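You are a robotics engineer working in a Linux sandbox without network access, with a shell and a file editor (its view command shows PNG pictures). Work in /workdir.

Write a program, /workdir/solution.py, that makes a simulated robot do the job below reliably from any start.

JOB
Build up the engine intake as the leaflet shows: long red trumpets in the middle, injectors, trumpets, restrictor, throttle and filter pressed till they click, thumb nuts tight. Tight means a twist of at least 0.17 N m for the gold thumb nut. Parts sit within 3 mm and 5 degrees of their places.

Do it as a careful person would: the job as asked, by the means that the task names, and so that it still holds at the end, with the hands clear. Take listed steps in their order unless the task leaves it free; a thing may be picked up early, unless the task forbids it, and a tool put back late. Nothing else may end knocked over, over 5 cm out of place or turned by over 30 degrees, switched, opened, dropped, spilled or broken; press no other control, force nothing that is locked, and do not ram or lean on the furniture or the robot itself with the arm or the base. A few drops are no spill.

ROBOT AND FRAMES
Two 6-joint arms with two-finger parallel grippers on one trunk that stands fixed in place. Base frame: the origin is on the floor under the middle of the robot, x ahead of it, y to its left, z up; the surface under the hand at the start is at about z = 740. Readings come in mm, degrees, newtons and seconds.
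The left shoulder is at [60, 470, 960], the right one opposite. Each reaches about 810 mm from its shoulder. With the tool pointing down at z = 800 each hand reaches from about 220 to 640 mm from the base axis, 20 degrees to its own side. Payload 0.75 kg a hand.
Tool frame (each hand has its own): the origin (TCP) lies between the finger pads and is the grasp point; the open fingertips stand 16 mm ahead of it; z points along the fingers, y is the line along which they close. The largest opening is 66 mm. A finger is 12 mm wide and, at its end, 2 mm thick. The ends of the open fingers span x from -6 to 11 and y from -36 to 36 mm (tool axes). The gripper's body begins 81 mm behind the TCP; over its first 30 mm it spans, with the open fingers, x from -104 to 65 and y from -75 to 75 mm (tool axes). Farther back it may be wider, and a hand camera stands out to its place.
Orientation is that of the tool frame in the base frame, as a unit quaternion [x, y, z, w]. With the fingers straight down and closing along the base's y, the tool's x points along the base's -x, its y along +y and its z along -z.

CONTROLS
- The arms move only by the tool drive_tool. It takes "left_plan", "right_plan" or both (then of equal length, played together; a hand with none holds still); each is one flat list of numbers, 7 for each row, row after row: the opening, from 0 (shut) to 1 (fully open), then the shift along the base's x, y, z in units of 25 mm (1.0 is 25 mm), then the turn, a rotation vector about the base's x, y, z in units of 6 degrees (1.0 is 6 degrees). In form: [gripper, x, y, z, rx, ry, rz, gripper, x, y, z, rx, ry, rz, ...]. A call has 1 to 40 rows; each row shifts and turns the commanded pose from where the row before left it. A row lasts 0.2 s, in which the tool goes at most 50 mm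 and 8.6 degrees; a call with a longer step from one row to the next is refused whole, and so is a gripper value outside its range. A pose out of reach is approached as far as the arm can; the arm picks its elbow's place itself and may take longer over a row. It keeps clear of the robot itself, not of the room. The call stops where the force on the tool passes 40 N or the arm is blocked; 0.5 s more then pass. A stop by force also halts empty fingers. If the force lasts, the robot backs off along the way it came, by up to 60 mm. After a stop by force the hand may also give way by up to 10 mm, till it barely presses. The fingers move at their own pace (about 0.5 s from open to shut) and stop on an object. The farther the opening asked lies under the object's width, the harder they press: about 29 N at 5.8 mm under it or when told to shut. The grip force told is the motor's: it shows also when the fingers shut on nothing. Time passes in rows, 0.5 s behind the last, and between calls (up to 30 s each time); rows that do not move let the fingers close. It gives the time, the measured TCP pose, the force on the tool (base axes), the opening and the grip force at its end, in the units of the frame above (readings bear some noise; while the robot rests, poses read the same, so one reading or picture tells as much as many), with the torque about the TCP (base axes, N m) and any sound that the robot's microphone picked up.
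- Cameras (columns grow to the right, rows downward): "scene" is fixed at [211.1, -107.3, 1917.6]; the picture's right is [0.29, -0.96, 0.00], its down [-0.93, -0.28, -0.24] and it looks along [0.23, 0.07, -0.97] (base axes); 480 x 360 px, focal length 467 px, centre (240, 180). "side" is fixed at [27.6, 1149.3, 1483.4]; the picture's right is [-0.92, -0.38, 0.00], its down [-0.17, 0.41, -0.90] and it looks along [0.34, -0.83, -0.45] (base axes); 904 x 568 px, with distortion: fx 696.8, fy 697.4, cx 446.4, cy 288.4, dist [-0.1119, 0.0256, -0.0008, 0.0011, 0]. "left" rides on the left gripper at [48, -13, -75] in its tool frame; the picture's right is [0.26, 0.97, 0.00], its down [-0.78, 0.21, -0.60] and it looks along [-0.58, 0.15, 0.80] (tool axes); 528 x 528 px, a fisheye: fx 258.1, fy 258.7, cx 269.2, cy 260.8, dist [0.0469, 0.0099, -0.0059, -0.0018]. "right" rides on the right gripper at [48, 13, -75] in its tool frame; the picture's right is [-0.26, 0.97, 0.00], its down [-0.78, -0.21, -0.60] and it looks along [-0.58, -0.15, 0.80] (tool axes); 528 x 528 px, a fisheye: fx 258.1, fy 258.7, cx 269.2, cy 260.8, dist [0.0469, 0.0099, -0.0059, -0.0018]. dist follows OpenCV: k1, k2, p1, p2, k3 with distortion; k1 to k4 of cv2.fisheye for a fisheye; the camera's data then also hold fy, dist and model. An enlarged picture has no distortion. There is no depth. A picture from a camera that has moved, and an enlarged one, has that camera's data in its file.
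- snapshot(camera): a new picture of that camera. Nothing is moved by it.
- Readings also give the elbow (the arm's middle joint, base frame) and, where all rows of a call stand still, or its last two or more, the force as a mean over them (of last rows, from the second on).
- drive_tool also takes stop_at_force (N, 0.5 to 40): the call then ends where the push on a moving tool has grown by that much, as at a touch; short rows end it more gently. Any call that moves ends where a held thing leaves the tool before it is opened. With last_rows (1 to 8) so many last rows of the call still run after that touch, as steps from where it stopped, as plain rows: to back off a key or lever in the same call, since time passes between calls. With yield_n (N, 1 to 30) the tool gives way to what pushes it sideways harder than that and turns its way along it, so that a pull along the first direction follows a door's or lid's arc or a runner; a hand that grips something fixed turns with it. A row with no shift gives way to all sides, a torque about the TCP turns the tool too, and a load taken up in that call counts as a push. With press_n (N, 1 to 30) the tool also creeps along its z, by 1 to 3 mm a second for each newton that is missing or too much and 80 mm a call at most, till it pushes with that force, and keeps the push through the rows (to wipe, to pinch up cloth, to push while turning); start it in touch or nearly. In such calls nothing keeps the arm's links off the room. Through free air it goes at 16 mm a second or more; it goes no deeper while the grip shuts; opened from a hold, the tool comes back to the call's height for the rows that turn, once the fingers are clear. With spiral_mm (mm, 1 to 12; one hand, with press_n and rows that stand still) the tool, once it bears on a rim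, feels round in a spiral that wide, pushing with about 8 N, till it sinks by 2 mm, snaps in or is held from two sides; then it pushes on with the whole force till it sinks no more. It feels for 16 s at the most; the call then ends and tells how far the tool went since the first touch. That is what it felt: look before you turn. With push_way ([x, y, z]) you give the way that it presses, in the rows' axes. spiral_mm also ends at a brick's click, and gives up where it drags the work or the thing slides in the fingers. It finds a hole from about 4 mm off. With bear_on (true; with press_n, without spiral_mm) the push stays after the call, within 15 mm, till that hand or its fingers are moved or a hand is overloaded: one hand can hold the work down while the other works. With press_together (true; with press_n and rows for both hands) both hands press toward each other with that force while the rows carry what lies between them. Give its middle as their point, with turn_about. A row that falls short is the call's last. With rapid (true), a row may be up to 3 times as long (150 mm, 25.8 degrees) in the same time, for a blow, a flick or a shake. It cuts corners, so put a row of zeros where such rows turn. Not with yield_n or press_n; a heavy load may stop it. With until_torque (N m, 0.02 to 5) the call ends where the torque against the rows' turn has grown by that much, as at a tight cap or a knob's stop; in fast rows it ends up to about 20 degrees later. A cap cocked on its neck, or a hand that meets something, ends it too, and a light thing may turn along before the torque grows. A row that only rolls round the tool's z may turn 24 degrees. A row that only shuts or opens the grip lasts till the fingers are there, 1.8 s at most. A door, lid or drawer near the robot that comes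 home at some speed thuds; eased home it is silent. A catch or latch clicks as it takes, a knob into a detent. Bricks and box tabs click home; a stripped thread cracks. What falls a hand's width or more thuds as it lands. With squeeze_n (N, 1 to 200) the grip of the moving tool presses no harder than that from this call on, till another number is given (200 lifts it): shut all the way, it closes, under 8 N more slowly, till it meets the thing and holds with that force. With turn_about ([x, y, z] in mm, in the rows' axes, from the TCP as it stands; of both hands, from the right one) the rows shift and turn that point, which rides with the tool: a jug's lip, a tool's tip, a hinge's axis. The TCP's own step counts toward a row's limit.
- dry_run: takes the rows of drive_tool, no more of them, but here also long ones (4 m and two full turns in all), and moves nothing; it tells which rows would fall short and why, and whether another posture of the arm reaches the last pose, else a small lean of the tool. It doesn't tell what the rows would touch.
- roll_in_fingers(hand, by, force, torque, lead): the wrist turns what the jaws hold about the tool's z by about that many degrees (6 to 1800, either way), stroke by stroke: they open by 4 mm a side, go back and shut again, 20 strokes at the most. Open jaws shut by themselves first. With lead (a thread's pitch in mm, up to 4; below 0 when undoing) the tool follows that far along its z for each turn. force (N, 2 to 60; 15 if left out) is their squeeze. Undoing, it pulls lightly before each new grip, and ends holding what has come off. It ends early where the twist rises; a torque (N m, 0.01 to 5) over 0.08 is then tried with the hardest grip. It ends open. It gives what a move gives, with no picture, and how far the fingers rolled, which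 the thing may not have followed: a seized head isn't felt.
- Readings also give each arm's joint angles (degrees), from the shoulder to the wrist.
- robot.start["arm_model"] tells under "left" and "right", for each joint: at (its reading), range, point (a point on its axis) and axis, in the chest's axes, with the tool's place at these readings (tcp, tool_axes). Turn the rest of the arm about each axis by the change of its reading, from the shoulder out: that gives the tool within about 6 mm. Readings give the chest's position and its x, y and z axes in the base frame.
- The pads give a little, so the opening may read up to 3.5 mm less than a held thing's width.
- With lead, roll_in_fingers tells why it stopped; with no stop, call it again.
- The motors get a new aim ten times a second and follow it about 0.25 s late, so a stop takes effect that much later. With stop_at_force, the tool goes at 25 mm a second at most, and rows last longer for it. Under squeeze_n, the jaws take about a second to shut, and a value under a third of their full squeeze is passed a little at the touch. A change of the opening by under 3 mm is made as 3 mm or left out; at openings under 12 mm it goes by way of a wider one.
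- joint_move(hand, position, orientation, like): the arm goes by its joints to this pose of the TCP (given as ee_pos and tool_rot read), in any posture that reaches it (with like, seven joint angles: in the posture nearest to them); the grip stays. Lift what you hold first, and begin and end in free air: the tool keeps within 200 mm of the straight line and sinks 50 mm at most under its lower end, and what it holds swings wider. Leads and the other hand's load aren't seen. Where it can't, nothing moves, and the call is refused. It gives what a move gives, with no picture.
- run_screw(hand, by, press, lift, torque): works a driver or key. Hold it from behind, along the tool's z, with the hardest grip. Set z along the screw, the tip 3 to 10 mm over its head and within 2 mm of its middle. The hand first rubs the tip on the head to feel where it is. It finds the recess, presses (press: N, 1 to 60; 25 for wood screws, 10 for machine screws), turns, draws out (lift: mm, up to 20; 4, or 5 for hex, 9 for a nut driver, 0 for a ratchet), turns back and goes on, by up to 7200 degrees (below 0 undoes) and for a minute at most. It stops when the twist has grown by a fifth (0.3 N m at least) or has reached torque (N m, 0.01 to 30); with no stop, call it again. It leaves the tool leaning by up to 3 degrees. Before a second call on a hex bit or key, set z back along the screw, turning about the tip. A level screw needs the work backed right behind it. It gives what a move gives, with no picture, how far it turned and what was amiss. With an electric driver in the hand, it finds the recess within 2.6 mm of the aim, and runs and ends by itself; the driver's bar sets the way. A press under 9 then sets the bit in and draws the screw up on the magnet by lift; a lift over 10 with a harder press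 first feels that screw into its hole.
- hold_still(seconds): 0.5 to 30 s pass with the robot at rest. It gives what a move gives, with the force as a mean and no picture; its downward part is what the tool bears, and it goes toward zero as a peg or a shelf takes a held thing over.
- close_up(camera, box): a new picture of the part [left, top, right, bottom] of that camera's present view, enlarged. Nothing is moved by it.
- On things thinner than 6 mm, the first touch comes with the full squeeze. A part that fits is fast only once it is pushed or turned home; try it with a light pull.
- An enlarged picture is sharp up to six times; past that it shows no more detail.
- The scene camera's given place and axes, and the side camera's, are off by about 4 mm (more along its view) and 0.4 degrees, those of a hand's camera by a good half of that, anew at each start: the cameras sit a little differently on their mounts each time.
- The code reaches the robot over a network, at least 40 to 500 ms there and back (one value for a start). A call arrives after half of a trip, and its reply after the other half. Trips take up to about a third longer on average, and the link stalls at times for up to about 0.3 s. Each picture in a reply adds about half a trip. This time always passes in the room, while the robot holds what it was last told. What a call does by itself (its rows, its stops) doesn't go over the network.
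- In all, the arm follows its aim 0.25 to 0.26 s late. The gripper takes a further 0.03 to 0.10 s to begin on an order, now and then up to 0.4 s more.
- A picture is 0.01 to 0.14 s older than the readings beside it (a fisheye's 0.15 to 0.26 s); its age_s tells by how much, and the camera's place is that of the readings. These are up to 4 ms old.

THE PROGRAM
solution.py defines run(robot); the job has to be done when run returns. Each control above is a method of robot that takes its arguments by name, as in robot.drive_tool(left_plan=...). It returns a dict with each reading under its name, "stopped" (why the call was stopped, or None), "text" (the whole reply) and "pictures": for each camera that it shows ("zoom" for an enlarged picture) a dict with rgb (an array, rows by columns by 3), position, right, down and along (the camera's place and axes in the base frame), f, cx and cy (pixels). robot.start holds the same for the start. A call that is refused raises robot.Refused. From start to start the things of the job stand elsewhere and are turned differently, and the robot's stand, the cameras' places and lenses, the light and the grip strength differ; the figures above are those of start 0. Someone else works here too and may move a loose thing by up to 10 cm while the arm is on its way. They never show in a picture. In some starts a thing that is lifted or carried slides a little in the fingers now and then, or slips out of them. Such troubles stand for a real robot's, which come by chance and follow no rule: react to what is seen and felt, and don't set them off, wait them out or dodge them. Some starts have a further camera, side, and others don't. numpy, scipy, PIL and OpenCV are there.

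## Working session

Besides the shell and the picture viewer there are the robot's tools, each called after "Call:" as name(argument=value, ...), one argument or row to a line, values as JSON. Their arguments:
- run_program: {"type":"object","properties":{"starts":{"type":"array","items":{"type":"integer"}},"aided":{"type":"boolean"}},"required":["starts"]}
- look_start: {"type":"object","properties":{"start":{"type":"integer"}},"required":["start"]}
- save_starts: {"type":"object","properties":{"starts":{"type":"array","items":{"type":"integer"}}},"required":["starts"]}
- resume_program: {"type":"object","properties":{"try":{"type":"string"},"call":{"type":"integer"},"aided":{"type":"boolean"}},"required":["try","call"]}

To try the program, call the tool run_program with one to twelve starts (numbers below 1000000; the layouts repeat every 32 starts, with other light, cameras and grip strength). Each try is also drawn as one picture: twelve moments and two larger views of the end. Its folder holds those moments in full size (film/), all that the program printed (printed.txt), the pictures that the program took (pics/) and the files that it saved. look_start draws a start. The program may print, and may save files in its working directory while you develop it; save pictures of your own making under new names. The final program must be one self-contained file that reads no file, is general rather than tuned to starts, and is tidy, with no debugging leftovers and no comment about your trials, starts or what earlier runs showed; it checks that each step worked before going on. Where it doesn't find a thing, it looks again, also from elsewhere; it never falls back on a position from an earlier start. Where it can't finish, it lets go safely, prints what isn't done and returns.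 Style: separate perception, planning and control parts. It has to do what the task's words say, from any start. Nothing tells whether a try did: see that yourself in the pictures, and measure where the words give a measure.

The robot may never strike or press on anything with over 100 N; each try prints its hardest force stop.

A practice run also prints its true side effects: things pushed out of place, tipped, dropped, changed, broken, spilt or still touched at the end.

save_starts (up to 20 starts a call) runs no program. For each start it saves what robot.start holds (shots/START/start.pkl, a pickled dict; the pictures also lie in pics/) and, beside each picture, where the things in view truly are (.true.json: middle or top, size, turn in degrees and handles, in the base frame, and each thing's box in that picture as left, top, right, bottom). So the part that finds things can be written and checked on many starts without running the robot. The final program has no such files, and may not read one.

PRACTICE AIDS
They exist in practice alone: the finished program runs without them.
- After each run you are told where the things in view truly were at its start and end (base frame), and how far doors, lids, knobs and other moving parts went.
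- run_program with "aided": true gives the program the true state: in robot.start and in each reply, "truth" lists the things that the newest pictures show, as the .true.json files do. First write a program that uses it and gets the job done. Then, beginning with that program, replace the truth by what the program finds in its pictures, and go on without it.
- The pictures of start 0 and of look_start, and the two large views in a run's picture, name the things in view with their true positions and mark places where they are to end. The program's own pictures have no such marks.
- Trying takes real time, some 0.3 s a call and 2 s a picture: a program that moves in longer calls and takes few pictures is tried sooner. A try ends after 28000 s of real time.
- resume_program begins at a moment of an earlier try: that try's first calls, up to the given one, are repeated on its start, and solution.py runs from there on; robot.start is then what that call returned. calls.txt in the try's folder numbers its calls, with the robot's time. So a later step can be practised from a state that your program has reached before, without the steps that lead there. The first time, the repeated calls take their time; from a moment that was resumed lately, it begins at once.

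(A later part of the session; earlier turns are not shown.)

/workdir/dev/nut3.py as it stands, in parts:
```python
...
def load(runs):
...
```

Call:
run_program(
  starts=[224,228,233,236,238,242,247,250],
  aided=false,
)

```text
start 224: the program ran to its end; ended at 2806 s after 1707 calls; force stops 0; side effects: none; picture: runs/059_start224/film.png
truly, at the start (base frame, mm): rail pillar middle [574.0, 230.0, 763.0], turned -113.0 degrees; rail pillar middle [697.0, 183.0, 763.0], turned -118.0 degrees; fuel rail middle [296.0, -78.0, 749.0], turned -83.0 degrees; plenum cover middle [596.0, 344.0, 778.0], turned 1.0 degrees; fuel injector middle [383.0, 102.0, 773.0], turned -83.0 degrees; fuel injector middle [390.0, 48.0, 773.0], turned -83.0 degrees; fuel injector middle [396.0, -7.0, 773.0], turned -83.0 degrees; fuel injector middle [403.0, -61.0, 773.0], turned -83.0 degrees; gold thumb nut middle [328.0, 114.0, 746.0], turned -94.0 degrees; gold thumb nut middle [306.0, 165.0, 746.0], turned -103.0 degrees; short intake trumpet middle [344.0, -258.0, 758.0], turned -93.0 degrees; long intake trumpet middle [317.0, -342.0, 765.0], turned -124.0 degrees; long intake trumpet middle [492.0, -240.0, 765.0], turned -101.0 degrees; short intake trumpet middle [420.0, -395.0, 758.0], turned -108.0 degrees; gold thumb nut middle [524.0, 135.0, 746.0], turned -76.0 degrees; gold thumb nut middle [624.0, 174.0, 746.0], turned -63.0 degrees
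truly, at the end (base frame, mm): rail pillar middle [477.0, -106.0, 777.0], turned 166.0 degrees; rail pillar middle [477.0, 35.0, 777.0], turned 167.0 degrees; fuel rail middle [477.0, -35.0, 809.0], turned -90.0 degrees; plenum cover middle [554.0, -34.0, 834.0], turned -90.0 degrees; fuel injector middle [473.0, 70.0, 782.0], turned -91.0 degrees; fuel injector middle [473.0, 0.0, 782.0], turned -90.0 degrees; fuel injector middle [473.0, -140.0, 782.0], turned -91.0 degrees; fuel injector middle [473.0, -70.0, 782.0], turned -88.0 degrees; gold thumb nut middle [477.0, -105.0, 824.0], turned -90.0 degrees; gold thumb nut middle [555.0, -105.0, 864.0], turned 166.0 degrees; short intake trumpet middle [555.0, -140.0, 806.0], turned -59.0 degrees; long intake trumpet middle [555.0, -70.0, 813.0], turned -35.0 degrees; long intake trumpet middle [555.0, 0.0, 813.0], turned -130.0 degrees; short intake trumpet middle [555.0, 70.0, 806.0], turned -115.0 degrees; gold thumb nut middle [555.0, 35.0, 864.0], turned -89.0 degrees; gold thumb nut middle [477.0, 35.0, 824.0], turned -109.0 degrees

start 228: the program ran to its end; ended at 3035 s after 1826 calls; force stops 0; side effects: none; picture: runs/059_start228/film.png
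truly, at the start (base frame, mm): rail pillar middle [567.0, 174.0, 763.0], turned -68.0 degrees; rail pillar middle [621.0, 75.0, 763.0], turned -106.0 degrees; fuel rail middle [288.0, -112.0, 749.0], turned -88.0 degrees; plenum cover middle [585.0, 292.0, 778.0], turned 6.0 degrees; fuel injector middle [382.0, 77.0, 773.0], turned -93.0 degrees; fuel injector middle [379.0, 22.0, 773.0], turned -93.0 degrees; fuel injector middle [376.0, -33.0, 773.0], turned -93.0 degrees; fuel injector middle [374.0, -88.0, 773.0], turned -93.0 degrees; gold thumb nut middle [466.0, 144.0, 746.0], turned -68.0 degrees; gold thumb nut middle [294.0, 124.0, 746.0], turned -67.0 degrees; short intake trumpet middle [393.0, -238.0, 758.0], turned -95.0 degrees; long intake trumpet middle [329.0, -358.0, 765.0], turned -90.0 degrees; long intake trumpet middle [492.0, -224.0, 765.0], turned -88.0 degrees; short intake trumpet middle [464.0, -424.0, 758.0], turned -101.0 degrees; gold thumb nut middle [398.0, 176.0, 746.0], turned -81.0 degrees; gold thumb nut middle [523.0, 198.0, 746.0], turned -81.0 degrees
truly, at the end (base frame, mm): rail pillar middle [477.0, -106.0, 777.0], turned -151.0 degrees; rail pillar middle [477.0, 34.0, 777.0], turned 177.0 degrees; fuel rail middle [477.0, -35.0, 809.0], turned -90.0 degrees; plenum cover middle [554.0, -36.0, 834.0], turned -90.0 degrees; fuel injector middle [473.0, 70.0, 782.0], turned -90.0 degrees; fuel injector middle [473.0, 0.0, 782.0], turned -91.0 degrees; fuel injector middle [473.0, -70.0, 782.0], turned -88.0 degrees; fuel injector middle [473.0, -140.0, 782.0], turned -90.0 degrees; gold thumb nut middle [477.0, 35.0, 824.0], turned -85.0 degrees; gold thumb nut middle [477.0, -105.0, 824.0], turned -80.0 degrees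; short intake trumpet middle [555.0, -140.0, 806.0], turned 80.0 degrees; long intake trumpet middle [555.0, -70.0, 813.0], turned 0.0 degrees; long intake trumpet middle [555.0, 0.0, 813.0], turned -121.0 degrees; short intake trumpet middle [555.0, 70.0, 806.0], turned -101.0 degrees; gold thumb nut middle [555.0, 35.0, 864.0], turned -156.0 degrees; gold thumb nut middle [555.0, -105.0, 864.0], turned -150.0 degrees

start 233: the program ran to its end; ended at 2900 s after 1725 calls; force stops 3, the hardest at 40 N; side effects: none; picture: runs/059_start233/film.png
truly, at the start (base frame, mm): rail pillar middle [476.0, 124.0, 763.0], turned -56.0 degrees; rail pillar middle [552.0, 197.0, 763.0], turned -84.0 degrees; fuel rail middle [303.0, -39.0, 749.0], turned -89.0 degrees; plenum cover middle [508.0, 299.0, 778.0], turned 8.0 degrees; fuel injector middle [356.0, 65.0, 773.0], turned -74.0 degrees; fuel injector middle [371.0, 12.0, 773.0], turned -74.0 degrees; fuel injector middle [386.0, -41.0, 773.0], turned -74.0 degrees; fuel injector middle [401.0, -94.0, 773.0], turned -74.0 degrees; gold thumb nut middle [350.0, 127.0, 746.0], turned -127.0 degrees; gold thumb nut middle [426.0, 136.0, 746.0], turned -88.0 degrees; short intake trumpet middle [470.0, -205.0, 758.0], turned -103.0 degrees; long intake trumpet middle [393.0, -355.0, 765.0], turned -101.0 degrees; long intake trumpet middle [624.0, -189.0, 765.0], turned -78.0 degrees; short intake trumpet middle [409.0, -460.0, 758.0], turned -87.0 degrees; gold thumb nut middle [361.0, 172.0, 746.0], turned -91.0 degrees; gold thumb nut middle [611.0, 165.0, 746.0], turned -121.0 degrees
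truly, at the end (base frame, mm): rail pillar middle [477.0, 34.0, 777.0], turned -83.0 degrees; rail pillar middle [477.0, -106.0, 777.0], turned -174.0 degrees; fuel rail middle [477.0, -35.0, 809.0], turned -90.0 degrees; plenum cover middle [554.0, -36.0, 834.0], turned -90.0 degrees; fuel injector middle [473.0, 70.0, 782.0], turned -89.0 degrees; fuel injector middle [473.0, -140.0, 782.0], turned -89.0 degrees; fuel injector middle [473.0, -70.0, 782.0], turned -89.0 degrees; fuel injector middle [473.0, 0.0, 782.0], turned -90.0 degrees; gold thumb nut middle [477.0, -105.0, 824.0], turned -132.0 degrees; gold thumb nut middle [555.0, 35.0, 864.0], turned -153.0 degrees; short intake trumpet middle [555.0, -140.0, 806.0], turned -68.0 degrees; long intake trumpet middle [555.0, 0.0, 813.0], turned -21.0 degrees; long intake trumpet middle [555.0, -70.0, 813.0], turned -17.0 degrees; short intake trumpet middle [555.0, 70.0, 806.0], turned 37.0 degrees; gold thumb nut middle [555.0, -105.0, 864.0], turned -179.0 degrees; gold thumb nut middle [477.0, 35.0, 824.0], turned -171.0 degrees

start 236: the program ran to its end; ended at 3878 s after 2166 calls; force stops 1, the hardest at 40 N; side effects: none; picture: runs/059_start236/film.png
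truly, at the start (base frame, mm): rail pillar middle [580.0, 179.0, 763.0], turned -110.0 degrees; rail pillar middle [668.0, 251.0, 763.0], turned -113.0 degrees; fuel rail middle [362.0, -73.0, 749.0], turned -87.0 degrees; plenum cover middle [595.0, 346.0, 778.0], turned 9.0 degrees; fuel injector middle [428.0, 98.0, 773.0], turned -82.0 degrees; fuel injector middle [435.0, 44.0, 773.0], turned -82.0 degrees; fuel injector middle [442.0, -11.0, 773.0], turned -82.0 degrees; fuel injector middle [450.0, -65.0, 773.0], turned -82.0 degrees; gold thumb nut middle [354.0, 162.0, 746.0], turned -123.0 degrees; gold thumb nut middle [476.0, 197.0, 746.0], turned -100.0 degrees; short intake trumpet middle [482.0, -206.0, 758.0], turned -88.0 degrees; long intake trumpet middle [379.0, -272.0, 765.0], turned -123.0 degrees; long intake trumpet middle [560.0, -209.0, 765.0], turned -109.0 degrees; short intake trumpet middle [461.0, -401.0, 758.0], turned -96.0 degrees; gold thumb nut middle [413.0, 177.0, 746.0], turned -55.0 degrees; gold thumb nut middle [525.0, 187.0, 746.0], turned -127.0 degrees
truly, at the end (base frame, mm): rail pillar middle [528.0, 84.0, 777.0], turned -94.0 degrees; rail pillar middle [527.0, -56.0, 777.0], turned 175.0 degrees; fuel rail middle [527.0, 14.0, 809.0], turned -90.0 degrees; plenum cover middle [604.0, 15.0, 834.0], turned -90.0 degrees; fuel injector middle [523.0, 120.0, 782.0], turned -90.0 degrees; fuel injector middle [523.0, 50.0, 782.0], turned -90.0 degrees; fuel injector middle [523.0, -90.0, 782.0], turned -91.0 degrees; fuel injector middle [523.0, -20.0, 782.0], turned -90.0 degrees; gold thumb nut middle [605.0, -55.0, 864.0], turned -178.0 degrees; gold thumb nut middle [527.0, -55.0, 824.0], turned 167.0 degrees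; short intake trumpet middle [605.0, 120.0, 806.0], turned -40.0 degrees; long intake trumpet middle [605.0, -20.0, 813.0], turned -145.0 degrees; long intake trumpet middle [605.0, 50.0, 813.0], turned -78.0 degrees; short intake trumpet middle [605.0, -90.0, 806.0], turned -111.0 degrees; gold thumb nut middle [605.0, 85.0, 864.0], turned -139.0 degrees; gold thumb nut middle [527.0, 85.0, 824.0], turned -158.0 degrees
Not right: the throttle has clicked home 13 degrees askew.

start 238: the program ran to its end; ended at 2909 s after 1750 calls; force stops 0; side effects: none; picture: runs/059_start238/film.png
truly, at the start (base frame, mm): rail pillar middle [555.0, 252.0, 763.0], turned -60.0 degrees; rail pillar middle [608.0, 233.0, 763.0], turned -64.0 degrees; fuel rail middle [311.0, 110.0, 749.0], turned -101.0 degrees; plenum cover middle [601.0, 408.0, 778.0], turned -19.0 degrees; fuel injector middle [411.0, 143.0, 773.0], turned -92.0 degrees; fuel injector middle [409.0, 88.0, 773.0], turned -92.0 degrees; fuel injector middle [407.0, 33.0, 773.0], turned -92.0 degrees; fuel injector middle [405.0, -22.0, 773.0], turned -92.0 degrees; gold thumb nut middle [473.0, 229.0, 746.0], turned -101.0 degrees; gold thumb nut middle [379.0, 273.0, 746.0], turned -77.0 degrees; short intake trumpet middle [394.0, -134.0, 758.0], turned -117.0 degrees; long intake trumpet middle [345.0, -265.0, 765.0], turned -94.0 degrees; long intake trumpet middle [498.0, -155.0, 765.0], turned -112.0 degrees; short intake trumpet middle [481.0, -357.0, 758.0], turned -97.0 degrees; gold thumb nut middle [415.0, 211.0, 746.0], turned -107.0 degrees; gold thumb nut middle [635.0, 287.0, 746.0], turned -118.0 degrees
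truly, at the end (base frame, mm): fuel rail middle [477.0, 64.0, 809.0], turned -90.0 degrees; plenum cover middle [555.0, 66.0, 834.0], turned -90.0 degrees; fuel injector middle [473.0, 170.0, 782.0], turned -91.0 degrees; fuel injector middle [473.0, 100.0, 782.0], turned -90.0 degrees; fuel injector middle [473.0, 30.0, 782.0], turned -90.0 degrees; fuel injector middle [473.0, -40.0, 782.0], turned -89.0 degrees; gold thumb nut middle [477.0, 135.0, 824.0], turned -105.0 degrees; gold thumb nut middle [555.0, -5.0, 864.0], turned -79.0 degrees; short intake trumpet middle [555.0, 170.0, 806.0], turned -126.0 degrees; long intake trumpet middle [555.0, 30.0, 813.0], turned -136.0 degrees; long intake trumpet middle [555.0, 100.0, 813.0], turned -70.0 degrees; short intake trumpet middle [555.0, -40.0, 806.0], turned -122.0 degrees; gold thumb nut middle [555.0, 135.0, 864.0], turned -82.0 degrees; gold thumb nut middle [477.0, -5.0, 824.0], turned 170.0 degrees; air restrictor middle [555.0, 66.0, 893.0], turned -94.0 degrees; throttle body middle [555.0, 65.0, 933.0], turned -87.0 degrees

start 242: the program ran to its end; ended at 2654 s after 1587 calls; force stops 0; side effects: none; picture: runs/059_start242/film.png
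truly, at the start (base frame, mm): rail pillar middle [611.0, 333.0, 763.0], turned -77.0 degrees; rail pillar middle [618.0, 379.0, 763.0], turned -70.0 degrees; fuel rail middle [289.0, 194.0, 749.0], turned -92.0 degrees; plenum cover middle [530.0, 542.0, 778.0], turned -23.0 degrees; fuel injector middle [338.0, 254.0, 773.0], turned -87.0 degrees; fuel injector middle [341.0, 199.0, 773.0], turned -87.0 degrees; fuel injector middle [343.0, 144.0, 773.0], turned -87.0 degrees; fuel injector middle [346.0, 89.0, 773.0], turned -87.0 degrees; gold thumb nut middle [294.0, 368.0, 746.0], turned -71.0 degrees; gold thumb nut middle [343.0, 368.0, 746.0], turned -97.0 degrees; short intake trumpet middle [417.0, -51.0, 758.0], turned -113.0 degrees; long intake trumpet middle [309.0, -41.0, 765.0], turned -82.0 degrees; long intake trumpet middle [504.0, -37.0, 765.0], turned -89.0 degrees; short intake trumpet middle [515.0, -278.0, 758.0], turned -117.0 degrees; gold thumb nut middle [373.0, 322.0, 746.0], turned -81.0 degrees; gold thumb nut middle [476.0, 347.0, 746.0], turned -127.0 degrees
truly, at the end (base frame, mm): rail pillar middle [477.0, 234.0, 777.0], turned -171.0 degrees; rail pillar middle [477.0, 94.0, 777.0], turned -127.0 degrees; fuel rail middle [478.0, 164.0, 809.0], turned -90.0 degrees; plenum cover middle [554.0, 165.0, 834.0], turned -90.0 degrees; fuel injector middle [473.0, 200.0, 782.0], turned -91.0 degrees; fuel injector middle [473.0, 60.0, 782.0], turned -90.0 degrees; fuel injector middle [473.0, 270.0, 782.0], turned -89.0 degrees; fuel injector middle [473.0, 130.0, 782.0], turned -89.0 degrees; gold thumb nut middle [555.0, 235.0, 864.0], turned -32.0 degrees; gold thumb nut middle [555.0, 95.0, 864.0], turned -82.0 degrees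; short intake trumpet middle [555.0, 270.0, 806.0], turned -87.0 degrees; long intake trumpet middle [555.0, 200.0, 813.0], turned -65.0 degrees; long intake trumpet middle [555.0, 130.0, 813.0], turned -88.0 degrees; short intake trumpet middle [555.0, 60.0, 806.0], turned -41.0 degrees; gold thumb nut middle [477.0, 235.0, 824.0], turned -75.0 degrees; gold thumb nut middle [477.0, 95.0, 824.0], turned -141.0 degrees

start 247: the program ran to its end; ended at 3781 s after 2157 calls; force stops 6, the hardest at 40 N; side effects: none; picture: runs/059_start247/film.png
truly, at the start (base frame, mm): rail pillar middle [607.0, 192.0, 763.0], turned -103.0 degrees; rail pillar middle [660.0, 268.0, 763.0], turned -90.0 degrees; fuel rail middle [355.0, 29.0, 749.0], turned -95.0 degrees; plenum cover middle [539.0, 399.0, 778.0], turned -17.0 degrees; fuel injector middle [414.0, 121.0, 773.0], turned -88.0 degrees; fuel injector middle [416.0, 66.0, 773.0], turned -88.0 degrees; fuel injector middle [418.0, 11.0, 773.0], turned -88.0 degrees; fuel injector middle [421.0, -44.0, 773.0], turned -88.0 degrees; gold thumb nut middle [370.0, 207.0, 746.0], turned -87.0 degrees; gold thumb nut middle [406.0, 266.0, 746.0], turned -66.0 degrees; short intake trumpet middle [536.0, -209.0, 758.0], turned -58.0 degrees; long intake trumpet middle [466.0, -308.0, 765.0], turned -69.0 degrees; long intake trumpet middle [458.0, -126.0, 765.0], turned -81.0 degrees; short intake trumpet middle [493.0, -404.0, 758.0], turned -74.0 degrees; gold thumb nut middle [470.0, 223.0, 746.0], turned -101.0 degrees; gold thumb nut middle [536.0, 188.0, 746.0], turned -77.0 degrees
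truly, at the end (base frame, mm): rail pillar middle [527.0, -55.0, 777.0], turned -114.0 degrees; rail pillar middle [527.0, 86.0, 777.0], turned -141.0 degrees; fuel rail middle [527.0, 14.0, 809.0], turned -90.0 degrees; plenum cover middle [604.0, 14.0, 834.0], turned -90.0 degrees; fuel injector middle [523.0, 120.0, 782.0], turned -90.0 degrees; fuel injector middle [523.0, 50.0, 782.0], turned -91.0 degrees; fuel injector middle [523.0, -20.0, 782.0], turned -91.0 degrees; fuel injector middle [523.0, -90.0, 782.0], turned -88.0 degrees; gold thumb nut middle [605.0, -55.0, 864.0], turned -88.0 degrees; gold thumb nut middle [605.0, 85.0, 864.0], turned -84.0 degrees; short intake trumpet middle [605.0, 120.0, 806.0], turned 11.0 degrees; long intake trumpet middle [605.0, -20.0, 813.0], turned -80.0 degrees; long intake trumpet middle [605.0, 50.0, 813.0], turned -67.0 degrees; short intake trumpet middle [605.0, -90.0, 806.0], turned -3.0 degrees; gold thumb nut middle [527.0, -55.0, 824.0], turned -89.0 degrees; gold thumb nut middle [527.0, 85.0, 824.0], turned -112.0 degrees

start 250: the program ran to its end; ended at 1616 s after 1015 calls; force stops 0; side effects: none; picture: runs/059_start250/film.png
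truly, at the start (base frame, mm): rail pillar middle [582.0, 174.0, 763.0], turned -120.0 degrees; rail pillar middle [626.0, 189.0, 763.0], turned -103.0 degrees; fuel rail middle [373.0, 29.0, 749.0], turned -84.0 degrees; plenum cover middle [648.0, 381.0, 778.0], turned -12.0 degrees; fuel injector middle [451.0, 116.0, 773.0], turned -87.0 degrees; fuel injector middle [455.0, 61.0, 773.0], turned -87.0 degrees; fuel injector middle [458.0, 6.0, 773.0], turned -87.0 degrees; fuel injector middle [461.0, -49.0, 773.0], turned -87.0 degrees; gold thumb nut middle [379.0, 242.0, 746.0], turned -82.0 degrees; gold thumb nut middle [436.0, 175.0, 746.0], turned -85.0 degrees; short intake trumpet middle [470.0, -210.0, 758.0], turned -90.0 degrees; long intake trumpet middle [392.0, -185.0, 765.0], turned -62.0 degrees; long intake trumpet middle [545.0, -208.0, 765.0], turned -73.0 degrees; short intake trumpet middle [476.0, -355.0, 758.0], turned -82.0 degrees; gold thumb nut middle [479.0, 182.0, 746.0], turned -68.0 degrees; gold thumb nut middle [608.0, 268.0, 746.0], turned -69.0 degrees
truly, at the end (base frame, mm): rail pillar middle [527.0, 84.0, 777.0], turned -93.0 degrees; rail pillar middle [527.0, -55.0, 777.0], turned -115.0 degrees; fuel rail middle [527.0, 14.0, 809.0], turned -90.0 degrees; plenum cover middle [648.0, 381.0, 778.0], turned -12.0 degrees; fuel injector middle [523.0, 120.0, 782.0], turned -91.0 degrees; fuel injector middle [523.0, -20.0, 782.0], turned -91.0 degrees; fuel injector middle [523.0, 50.0, 782.0], turned -91.0 degrees; fuel injector middle [523.0, -90.0, 782.0], turned -91.0 degrees; gold thumb nut middle [379.0, 242.0, 746.0], turned -82.0 degrees; gold thumb nut middle [436.0, 175.0, 746.0], turned -85.0 degrees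; short intake trumpet middle [605.0, 120.0, 806.0], turned -20.0 degrees; long intake trumpet middle [672.0, 96.0, 763.0], turned 20.0 degrees; long intake trumpet middle [605.0, 50.0, 813.0], turned -10.0 degrees; short intake trumpet middle [476.0, -355.0, 758.0], turned -82.0 degrees; gold thumb nut middle [527.0, 85.0, 824.0], turned -156.0 degrees; gold thumb nut middle [527.0, -55.0, 824.0], turned -159.0 degrees
Stopped, as no hand can bring the long trumpet to its place. Not done: trumpets, plenum cover, nuts on the cover, restrictor, throttle, air filter
```

```bash
cd /workdir; md5sum solution.py; ls runs/059_start236 runs/059_start236/pics | head -30; ls runs/059_start236/pics | wc -l; ls runs/059_start250/pics | wc -l; tail -150 runs/059_start236/calls.txt | cut -c1-150 | head -20; cat dev/fin2.py
```

```text
c6b9019899be85ed92fb2f02eb6b9c10  solution.py
runs/059_start236:
calls.txt
film
film.png
pics
printed.txt
solution.py

runs/059_start236/pics:
000_left.json
000_left.png
000_right.json
000_right.png
000_scene.json
000_scene.png
000_side.json
000_side.png
004_zoom.json
004_zoom.png
005_zoom.json
005_zoom.png
006_zoom.json
006_zoom.png
007_zoom.json
007_zoom.png
008_zoom.json
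008_zoom.png
009_zoom.json
009_zoom.png
010_zoom.json
664
480
2017 3582.3 s drive_tool
2018 3582.6 s close_up
2019 3589.8 s drive_tool
2020 3596.2 s drive_tool
2021 3596.5 s close_up
2022 3599.0 s drive_tool
2023 3600.4 s drive_tool
2024 3601.8 s drive_tool
2025 3603.3 s drive_tool
2026 3604.7 s drive_tool
2027 3605.6 s drive_tool
2028 3607.4 s drive_tool
2029 3609.4 s drive_tool
2030 3611.4 s drive_tool
2031 3613.3 s drive_tool
2032 3615.3 s drive_tool
2033 3616.3 s drive_tool
2034 3618.3 s drive_tool
2035 3618.6 s close_up
2036 3626.7 s drive_tool
import sys,glob,cv2,numpy as np,json,os
ims=[]
for d in sorted(glob.glob('/workdir/runs/%s_start*'%sys.argv[1])):
    P=sorted(glob.glob(d+'/pics/*zoom.png'),key=lambda f:int(os.path.basename(f).split('_')[0]))[-45:]
    J=[json.load(open(f[:-4]+'.json')) for f in P]
    z=[j['position'][2] for j in J]; k=len(P)-1
    while k>0 and z[k]>990: k-=1       # back to the filter on the table
    while k>0 and (z[k]<990 or z[k]>1500): k-=1
    im=cv2.imread(P[k]); j=J[k]; R=np.array([j['right'],j['down'],j['along']]); c=np.array(j['position'])
    X=c+R[2]*(932-c[2])/R[2][2]
    pr=lambda X:(lambda p:tuple((p[:2]/p[2]*j['f']+(j['cx'],j['cy'])).astype(int)))(R@(X-c))
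    im=(255*(im/255.)**.7).astype(np.uint8)
    cv2.arrowedLine(im,pr(X+(0,-30,0)),pr(X+(0,-40,0)),(0,255,0),2)
    im=cv2.resize(im,(330,330),interpolation=cv2.INTER_AREA); cv2.putText(im,d.split('start')[-1]+' '+os.path.basename(P[k])[:-9],(3,20),0,.6,(0,255,255),2); ims.append(im)
while len(ims)%4: ims.append(ims[0]*0)
cv2.imwrite('/workdir/tmp/a.png',np.vstack([np.hstack(ims[i:i+4]) for i in range(0,len(ims),4)]))
```

View /workdir/runs/059_start250/film.png

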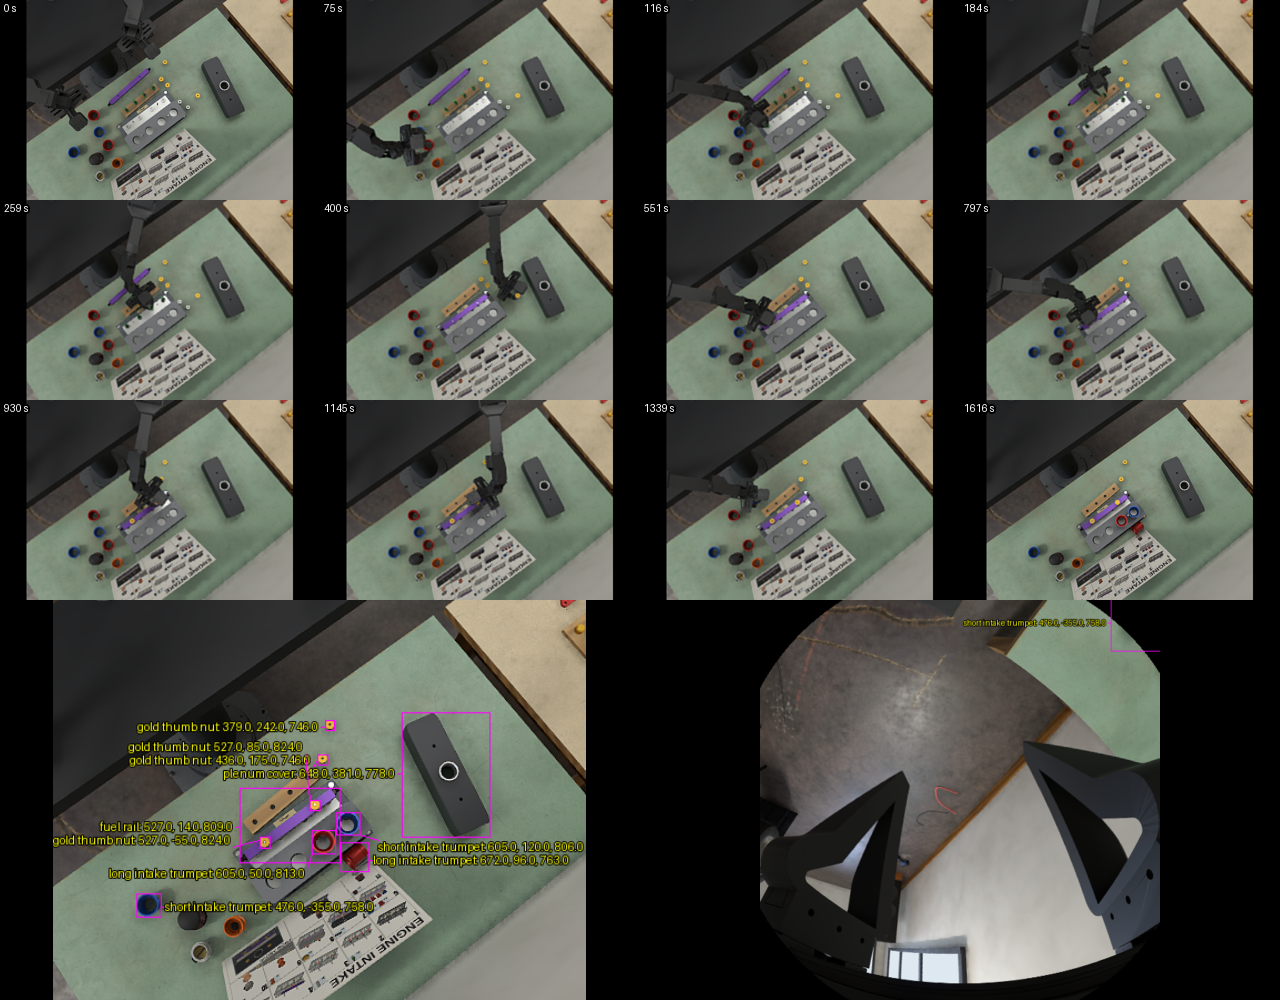

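```bash
cd /workdir && nproc; python - <<'EOF'
import glob,os,json,cv2,numpy as np
def sheet(d,lo,hi,out,cols=7,sz=230):
    P=sorted(glob.glob(d+'/pics/*.png'),key=lambda f:int(os.path.basename(f).split('_')[0]))
    P=[f for f in P if json.load(open(f[:-4]+'.json'))['position'][2]<1500][lo:hi]
    ims=[]
    for f in P:
        im=cv2.resize(cv2.imread(f),(sz,sz),interpolation=cv2.INTER_AREA); im=(255*(im/255.)**.75).astype(np.uint8)
        cv2.putText(im,os.path.basename(f)[:-4],(3,14),0,.5,(0,255,255),1); ims.append(im)
    while len(ims)%cols: ims.append(ims[0]*0)
    cv2.imwrite(out,np.vstack([np.hstack(ims[i:i+cols]) for i in range(0,len(ims),cols)]))
sheet('runs/059_start250',-28,None,'tmp/a.png')
sheet('runs/059_start236',-42,-7,'tmp/b.png')
EOF
awk '{print $1,$2,$4}' runs/059_start250/calls.txt | sed -n '880,965p' | tr '\n' ';' | sed 's/drive_tool/d/g'
```

```text
2
880 1453.3 d;881 1454.5 d;882 1456.3 d;883 1463.8 d;884 1463.9 close_up;885 1464.0 close_up;886 1464.2 close_up;887 1464.3 close_up;888 1464.5 close_up;889 1464.7 close_up;890 1464.8 close_up;891 1464.9 close_up;892 1465.1 close_up;893 1474.3 d;894 1474.5 close_up;895 1474.9 close_up;896 1483.0 d;897 1483.1 close_up;898 1483.2 close_up;899 1483.3 close_up;900 1483.5 close_up;901 1483.7 close_up;902 1483.8 close_up;903 1484.0 close_up;904 1484.1 close_up;905 1484.2 close_up;906 1495.3 d;907 1495.4 close_up;908 1497.4 d;909 1498.6 d;910 1499.8 d;911 1501.3 d;912 1502.8 d;913 1504.6 d;914 1504.7 close_up;915 1508.8 d;916 1508.9 close_up;917 1510.8 d;918 1512.0 d;919 1513.2 d;920 1515.0 d;921 1516.8 d;922 1518.7 d;923 1519.7 d;924 1521.5 d;925 1528.9 d;926 1536.9 d;927 1537.0 close_up;928 1539.0 d;929 1540.2 d;930 1541.7 d;931 1543.5 d;932 1543.6 close_up;933 1547.8 d;934 1547.9 close_up;935 1548.4 snapshot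;936 1550.7 d;937 1551.9 d;938 1553.1 d;939 1554.9 d;940 1556.3 d;941 1558.1 d;942 1558.2 close_up;943 1560.5 d;944 1561.5 d;945 1563.3 d;946 1563.4 close_up;947 1565.2 d;948 1565.3 close_up;949 1567.7 d;950 1568.9 d;951 1570.1 d;952 1570.9 d;953 1572.5 d;954 1574.3 d;955 1576.2 d;956 1578.0 d;957 1579.8 d;958 1580.6 d;959 1582.4 d;960 1582.5 close_up;961 1589.0 d;962 1589.1 close_up;963 1589.2 close_up;964 1589.4 close_up;965 1589.5 close_up;
```

View /workdir/tmp/a.png

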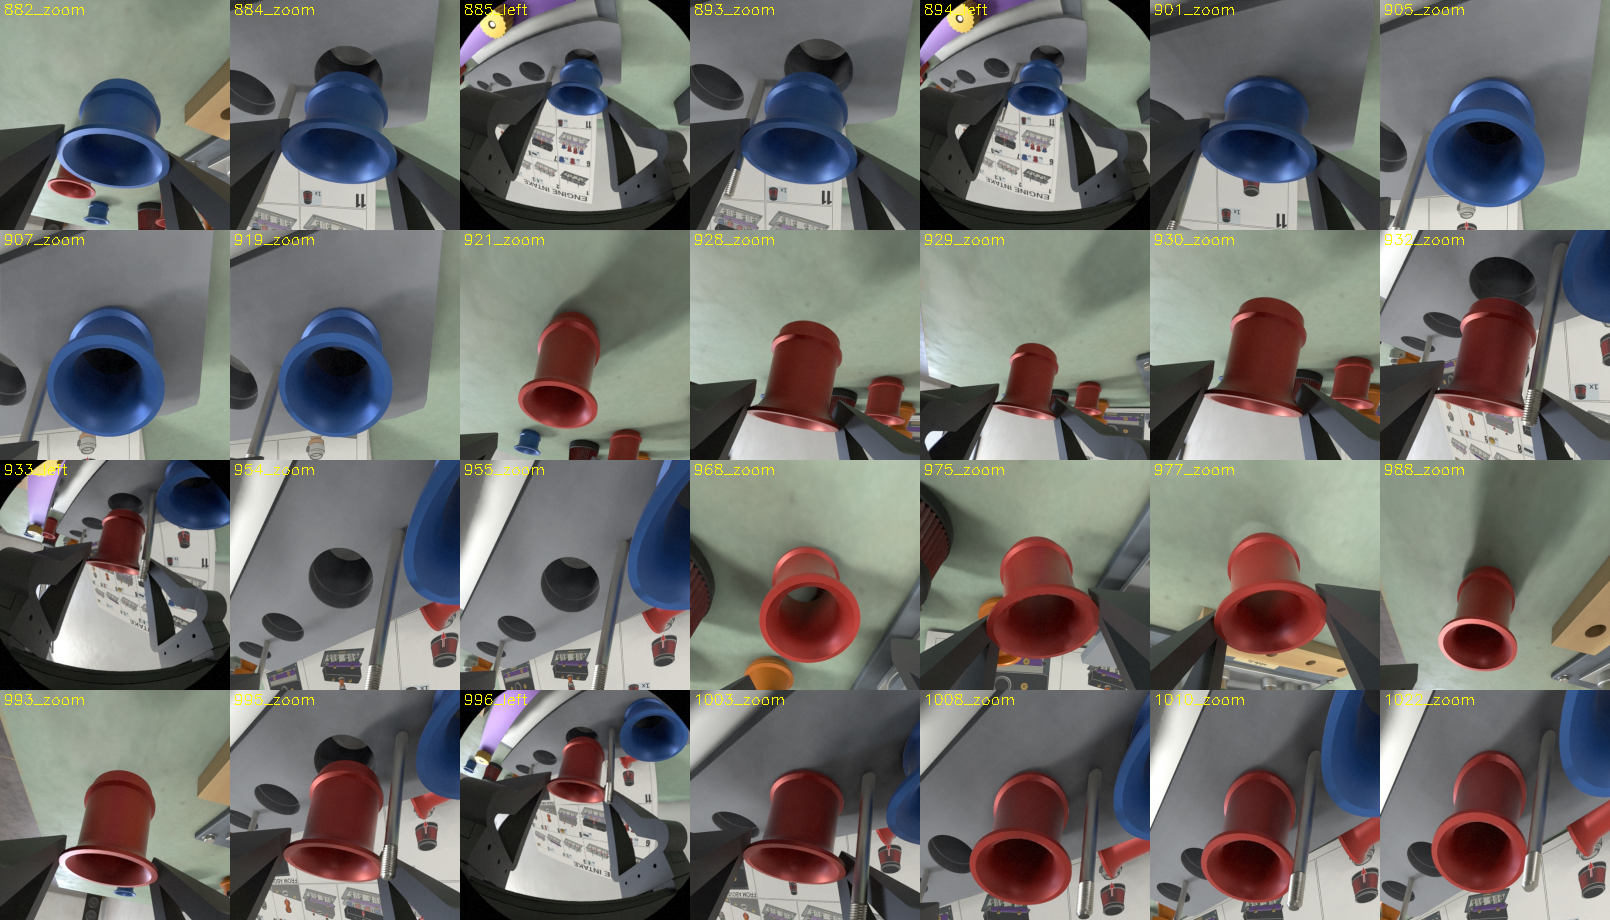

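View /workdir/tmp/b.png

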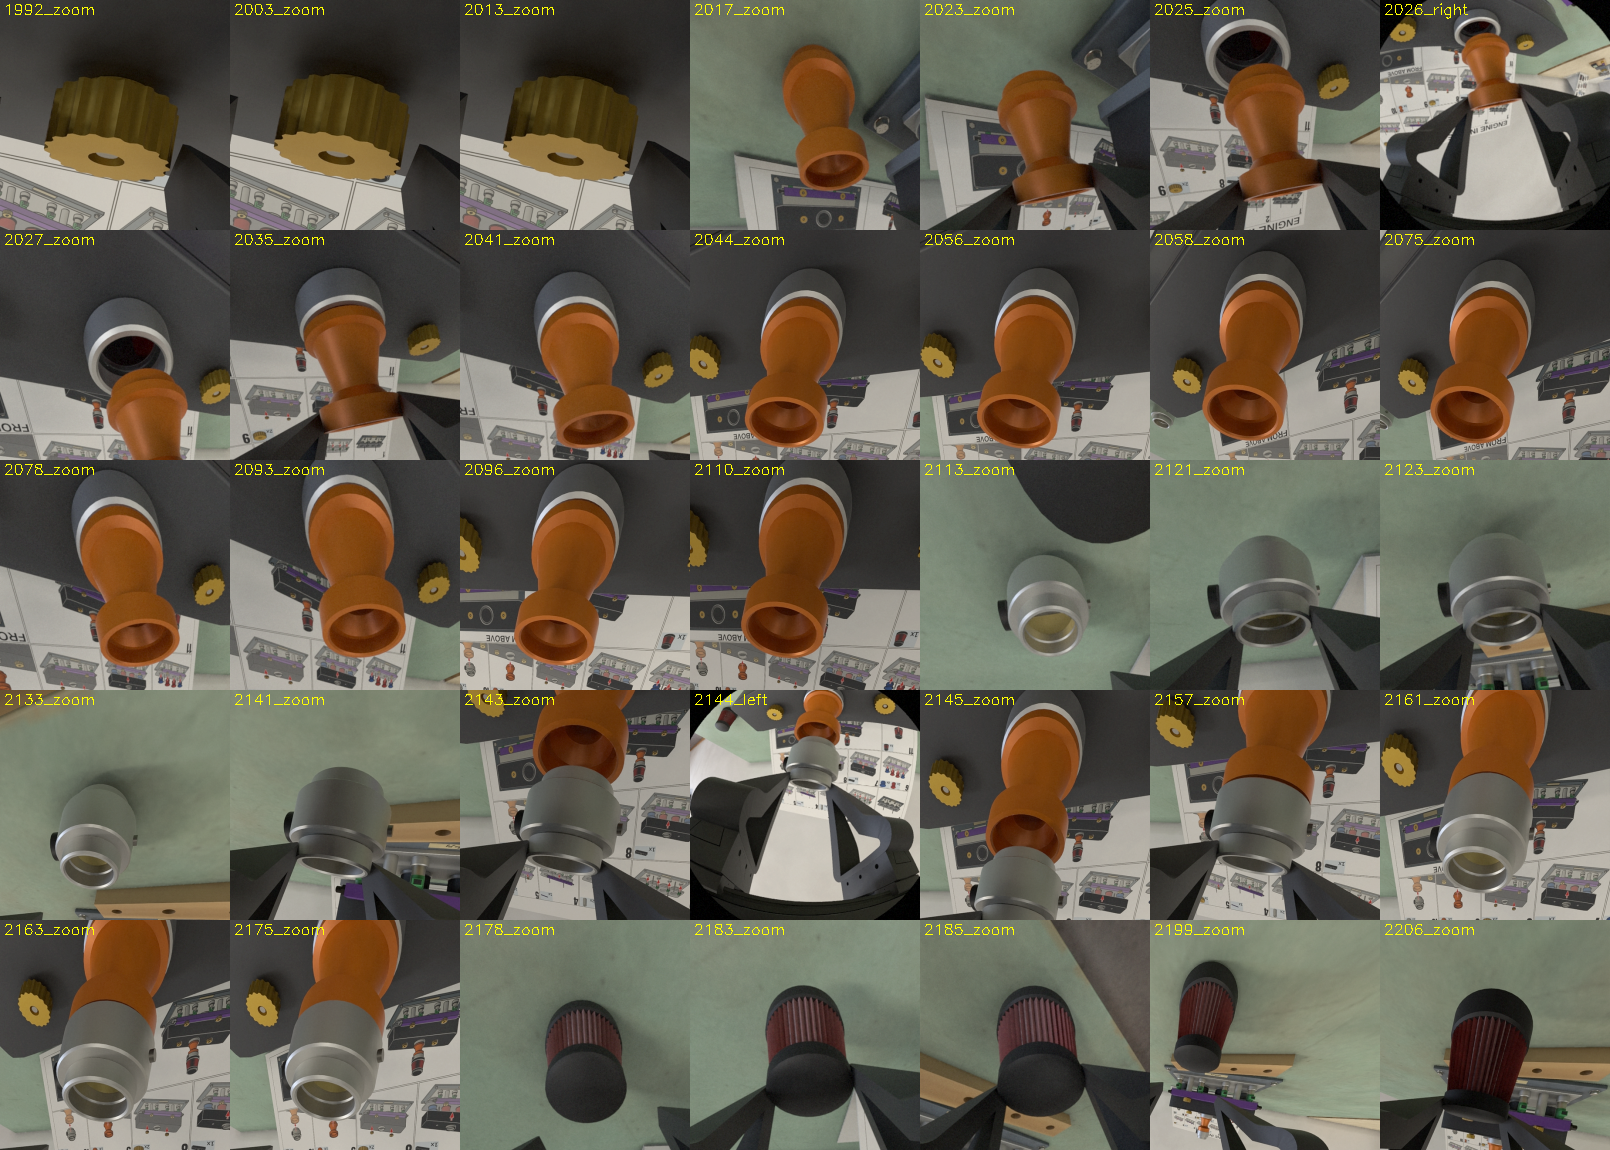

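```bash
cd /workdir && cat src/ee_bench.py; grep -n "THROTTLE" src/c_things.py src/d_vision.py src/e_survey.py
```

```text
# ======================================================================================
# Perception: what is where
# ======================================================================================
LOOSE_KINDS = (RAIL, RACK, COVER, INJECTOR, SHORT, LONG, RESTRICTOR, NUT, FILTER, THROTTLE, PILLAR)
SEEN, SURE = 0.36, 0.5   # the support of a fit that counts, and of one that needs no second look


def squashed(kind, across, share):
    """The solids of a kind, narrowed in one direction to a share of their width."""
    return [Laid(solid, pose(np.eye(3) - max(1 - share, 0) * np.outer(across, across))) for solid in kind.solids]


def best_fit(fit_near, guess):
    """Fits a thing near a guess; where that is poor, also near the outcome of a wider search."""
    fit = fit_near(guess, 1)
    return fit if fit.support > SURE else best([fit, fit_near(fit_near(guess, 3).T, 1)])


class Bench:
    """What is known of the things on the table, and the looks that keep it up to date."""

    def __init__(self, robot):
        self.robot = robot
        self.things, self.phantoms, self.jig, self.table = [], [], None, None

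    def others(self, *left_out):
        return [thing for thing in self.things if thing not in left_out]

    def loose(self, kind):
        return [thing for thing in self.things if thing.kind is kind and thing.seat is None]

    def occupant(self, seat):
        return next((thing for thing in self.things if thing.seat is seat), None)

    def scene_view(self):
        whole = View.of(self.robot.start["pictures"]["scene"])
        tile = whole.size / 3 + 2
        area = whole.project([(x, y, TABLE_Z) for x in range(220, 800, 20) for y in range(-540, 541, 20)])
        tiles = []
        for corner in itertools.product(*[np.linspace(0, size - side, 3) for size, side in zip(whole.size, tile)]):
            if ((area > corner) & (area < corner + tile)).all(1).any():
                box = [float(v) for v in (*corner, *(corner + tile))]
                tiles.append(View.of(self.robot.close_up(camera="scene", box=box)["pictures"]["zoom"]))
        return plan_view(tiles)

    def missing(self, kind):
        return kind.count - sum(thing.kind is kind for thing in self.things)

    def forget(self, thing):
        self.things = self.others(thing)
        if thing.astray:
            self.phantoms.append(thing)

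    def survey(self):
        """Brings what is known up to date by the scene camera. The arms have to be out of the way."""
        survey = Survey(self.scene_view())
        self.things = [thing for thing in self.things if thing.kind in (JIG, LEAFLET, STAND) or thing.seat
                       or thing.kind in LOOSE_KINDS and survey.shows(thing, self.others(thing))]
        self.add_missing(survey)

    def survey_from(self, arm):
        """Looks for what is missing with a hand's camera."""
        camera = arm.calibration.camera(arm.q)
        self.add_missing(Survey(plan_view([arm.look(apply(camera, (0, 0, 100)), 64)[0]])))

    def add_missing(self, survey):
        astray = self.jig is not None
        if self.jig is None:
            self.jig = next(iter(survey.find(JIG, [], 1)), None)
            if self.jig is None:
                return
            self.table = survey.table_top()
            self.things = [self.jig, survey.find_leaflet(self.jig), Thing(STAND, upright(0, 0, TABLE_Z))]
        for kind in LOOSE_KINDS:
            if self.missing(kind):
                self.things += survey.find(kind, self.things, self.missing(kind), astray, self.phantoms)

    def sight_jig(self, arm, shift, turn_deg):
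        """Learns from a look at the jig where the hand truly is."""
        view, q = arm.look()
        tool = arm.calibration.tool(q)
        hiders = [fingers(tool, arm.opening)] + self.others(self.jig)
        fit = EdgeFitter(view, JIG.solids, self.jig.T, spread(shift, turn_deg), tool, hiders, step=2.0).run(5)
        if fit.support > SEEN:
            arm.calibration.learn(q, fit, self.jig.T)

    def look_at(self, arm, thing, margin, around=None):
        """A picture of a thing that the hand is above, or of a spot on it, and the bodies that may hide it."""
        if around is None:
            around, margin = thing.middle, length(thing.kind.high - thing.kind.low) / 2 + margin
        view, q = arm.look(around, margin)
        return view, [fingers(arm.calibration.tool(q), arm.opening)] + self.others(thing)

    def inspect(self, arm, thing, shift, tilt_deg, around=None):
        """Fits a thing that the hand is above. Against the table, the throttle's knob is looked for all round."""
        view, hiders = self.look_at(arm, thing, 2.5 * shift if around is None else 45, around)
        fit = fit_any_spin if thing.kind is THROTTLE and thing.T[2, 3] < TABLE_Z + 5 else fit_resting
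        return fit(view, thing.kind, thing.T, (shift, shift, 2), tilt_deg, hiders)

    def check_loose(self, arm, thing):
        """Looks where a thing is that the hand is about to take and, if it is astray, which end is which."""
        kind = thing.kind
        if thing.astray and kind.lying is not None:
            view, hiders = self.look_at(arm, thing, 12)
            one_way = kind is PILLAR or kind is INJECTOR and standing(thing.T)
            guesses = [thing.T] if one_way else [thing.T, thing.T @ kind.flipped]
            fit = best(fit_any_spin(view, kind, T, (4, 4, 2), 1, hiders) for T in guesses)
        else:
            fit = self.inspect(arm, thing, 4, 0.3)
        if fit.support < SEEN:
            self.forget(thing)
            raise Mishap(f"the {kind.name} is not where it was")
        thing.T, thing.astray = fit.T, False

    def find_toppled(self, arm, rail):
        """Looks from aside whether the rail lies on its side, and if so, returns it as a toppled thing. Its
        underside is known by the cups."""
        view, hiders = self.look_at(arm, rail, 12)
        flat, toppled = (fit_resting(view, kind, rail.T, (4, 4, 2), 0.3, hiders) for kind in (RAIL, TOPPLED_RAIL))
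        if toppled.support < max(flat.support, SEEN):
            return None
        T = spun(toppled.T, np.pi * (apply(inv(toppled.T), view.T[:3, 3])[0] > 0))
        cups = EdgeFitter(view, RAIL_CUPS, T @ RAIL_ON_ITS_SIDE, spread(0.7, 0), hiders=hiders).run(1)
        self.things = self.others(rail) + [Thing(TOPPLED_RAIL, spun(T, np.pi * (cups.support < SEEN)))]
        return self.things[-1]

    def find_load(self, arm):
        """Looks how the load lies in the fingers; tells whether it shows there."""
        kind = arm.load.kind

        def fit_near(guess, doubt):
            view, q = arm.look(apply(arm.tool @ guess, kind.middle), length(kind.high - kind.low) / 2 + 6 * doubt)
            tool = arm.calibration.tool(q)
            solids = squashed(kind, guess[1, :3], (arm.opening + 0.8) / arm.grip.width) if kind.soft else kind.solids
            hiders = [fingers(tool, arm.opening)] + self.others(arm.load)
            fit = EdgeFitter(view, solids, tool @ guess, spread((2, 1, 2), (1.5, 3, spin_doubt(kind))) * doubt,
                             pivot=tool @ pose(rot_y(np.arctan2(guess[0, 2], guess[2, 2])), PINCH), hiders=hiders).run()
            return Fit(inv(tool) @ best_turn(view, kind, fit.T, hiders, SPIN_SEARCH), fit.support)

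        fit = best_fit(fit_near, arm.in_tool)
        if fit.support > SEEN:
            arm.in_tool, arm.load.T = fit.T, arm.tool @ fit.T
        return fit.support > SEEN

    def check_load(self, arm):
        if not self.find_load(arm):
            raise Mishap(f"the {arm.load.kind.name} doesn't show in the fingers")

    def find_seat(self, arm, seat):
        """Where a seat is, after a look at the part that takes it."""
        goal = self.jig.T @ seat.T
        for host in (thing for thing in self.things if thing.kind is seat.host):
            mouth = (0, 0, host.kind.height)
            fit = self.inspect(arm, host, 1.5, 0.3, apply(host.T, mouth))
            if fit.support > SEEN:
                goal = shifted(goal, apply(fit.T, mouth) - apply(self.jig.T @ host.seat.T, mouth))
        return goal

    def check_seated(self, arm, part):
        """Looks at a part that was set on the jig; returns how far it stands above its seat. One that
        fails this twice running counts as loose again."""
        goal = self.jig.T @ part.seat.T
        for doubt in (1, 2):
            fit = self.inspect(arm, part, 1.2 * doubt, 0.6 * doubt)
            off = inv(goal) @ fit.T
            there = length(off[:2, 3]) < 3.5 and off[2, 3] < part.seat.rest + 3.5 and tilt_of(off) < 4 * DEG
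            if there and fit.support > SEEN:
                part.T, part.astray = upright(*fit.T[:3, 3], yaw_of(fit.T)), False
                return off[2, 3]
        if part.astray and not part.clicked:
            part.seat = None
        part.astray = True
        raise Mishap(f"the {part.kind.name} isn't in its place")
src/c_things.py:46:THROTTLE_SHAFT = pose(rot_x(np.pi / 2), (0, 0, 19.4))
src/c_things.py:95:THROTTLE = Kind("throttle", [
src/c_things.py:98:    Laid(Round(cylinder(8, 23, 27.1), rings=[(8, 23), (8, 27.1)]), THROTTLE_SHAFT),
src/c_things.py:99:    Laid(Round(cylinder(2.4, -25, 23), rings=[(2.4, -25)]), THROTTLE_SHAFT),
src/c_things.py:150:    ("throttle", [Seat(THROTTLE, 0, 0, 173, 9, 1.5, RESTRICTOR)]),
src/c_things.py:151:    ("air filter", [Seat(FILTER, 0, 0, 202.8, 9, 1.2, THROTTLE)]),
src/d_vision.py:226:    if kind not in (INJECTOR, THROTTLE):
src/d_vision.py:246:    return 5 if kind in (INJECTOR, THROTTLE, NUT) else 1.5 if kind.period else 0
src/d_vision.py:264:    if kind in (INJECTOR, THROTTLE):
src/e_survey.py:143:                found.append(Thing(kind, best_turn(self.view, kind, fit.T, []), astray) if kind is THROTTLE else thing)
```

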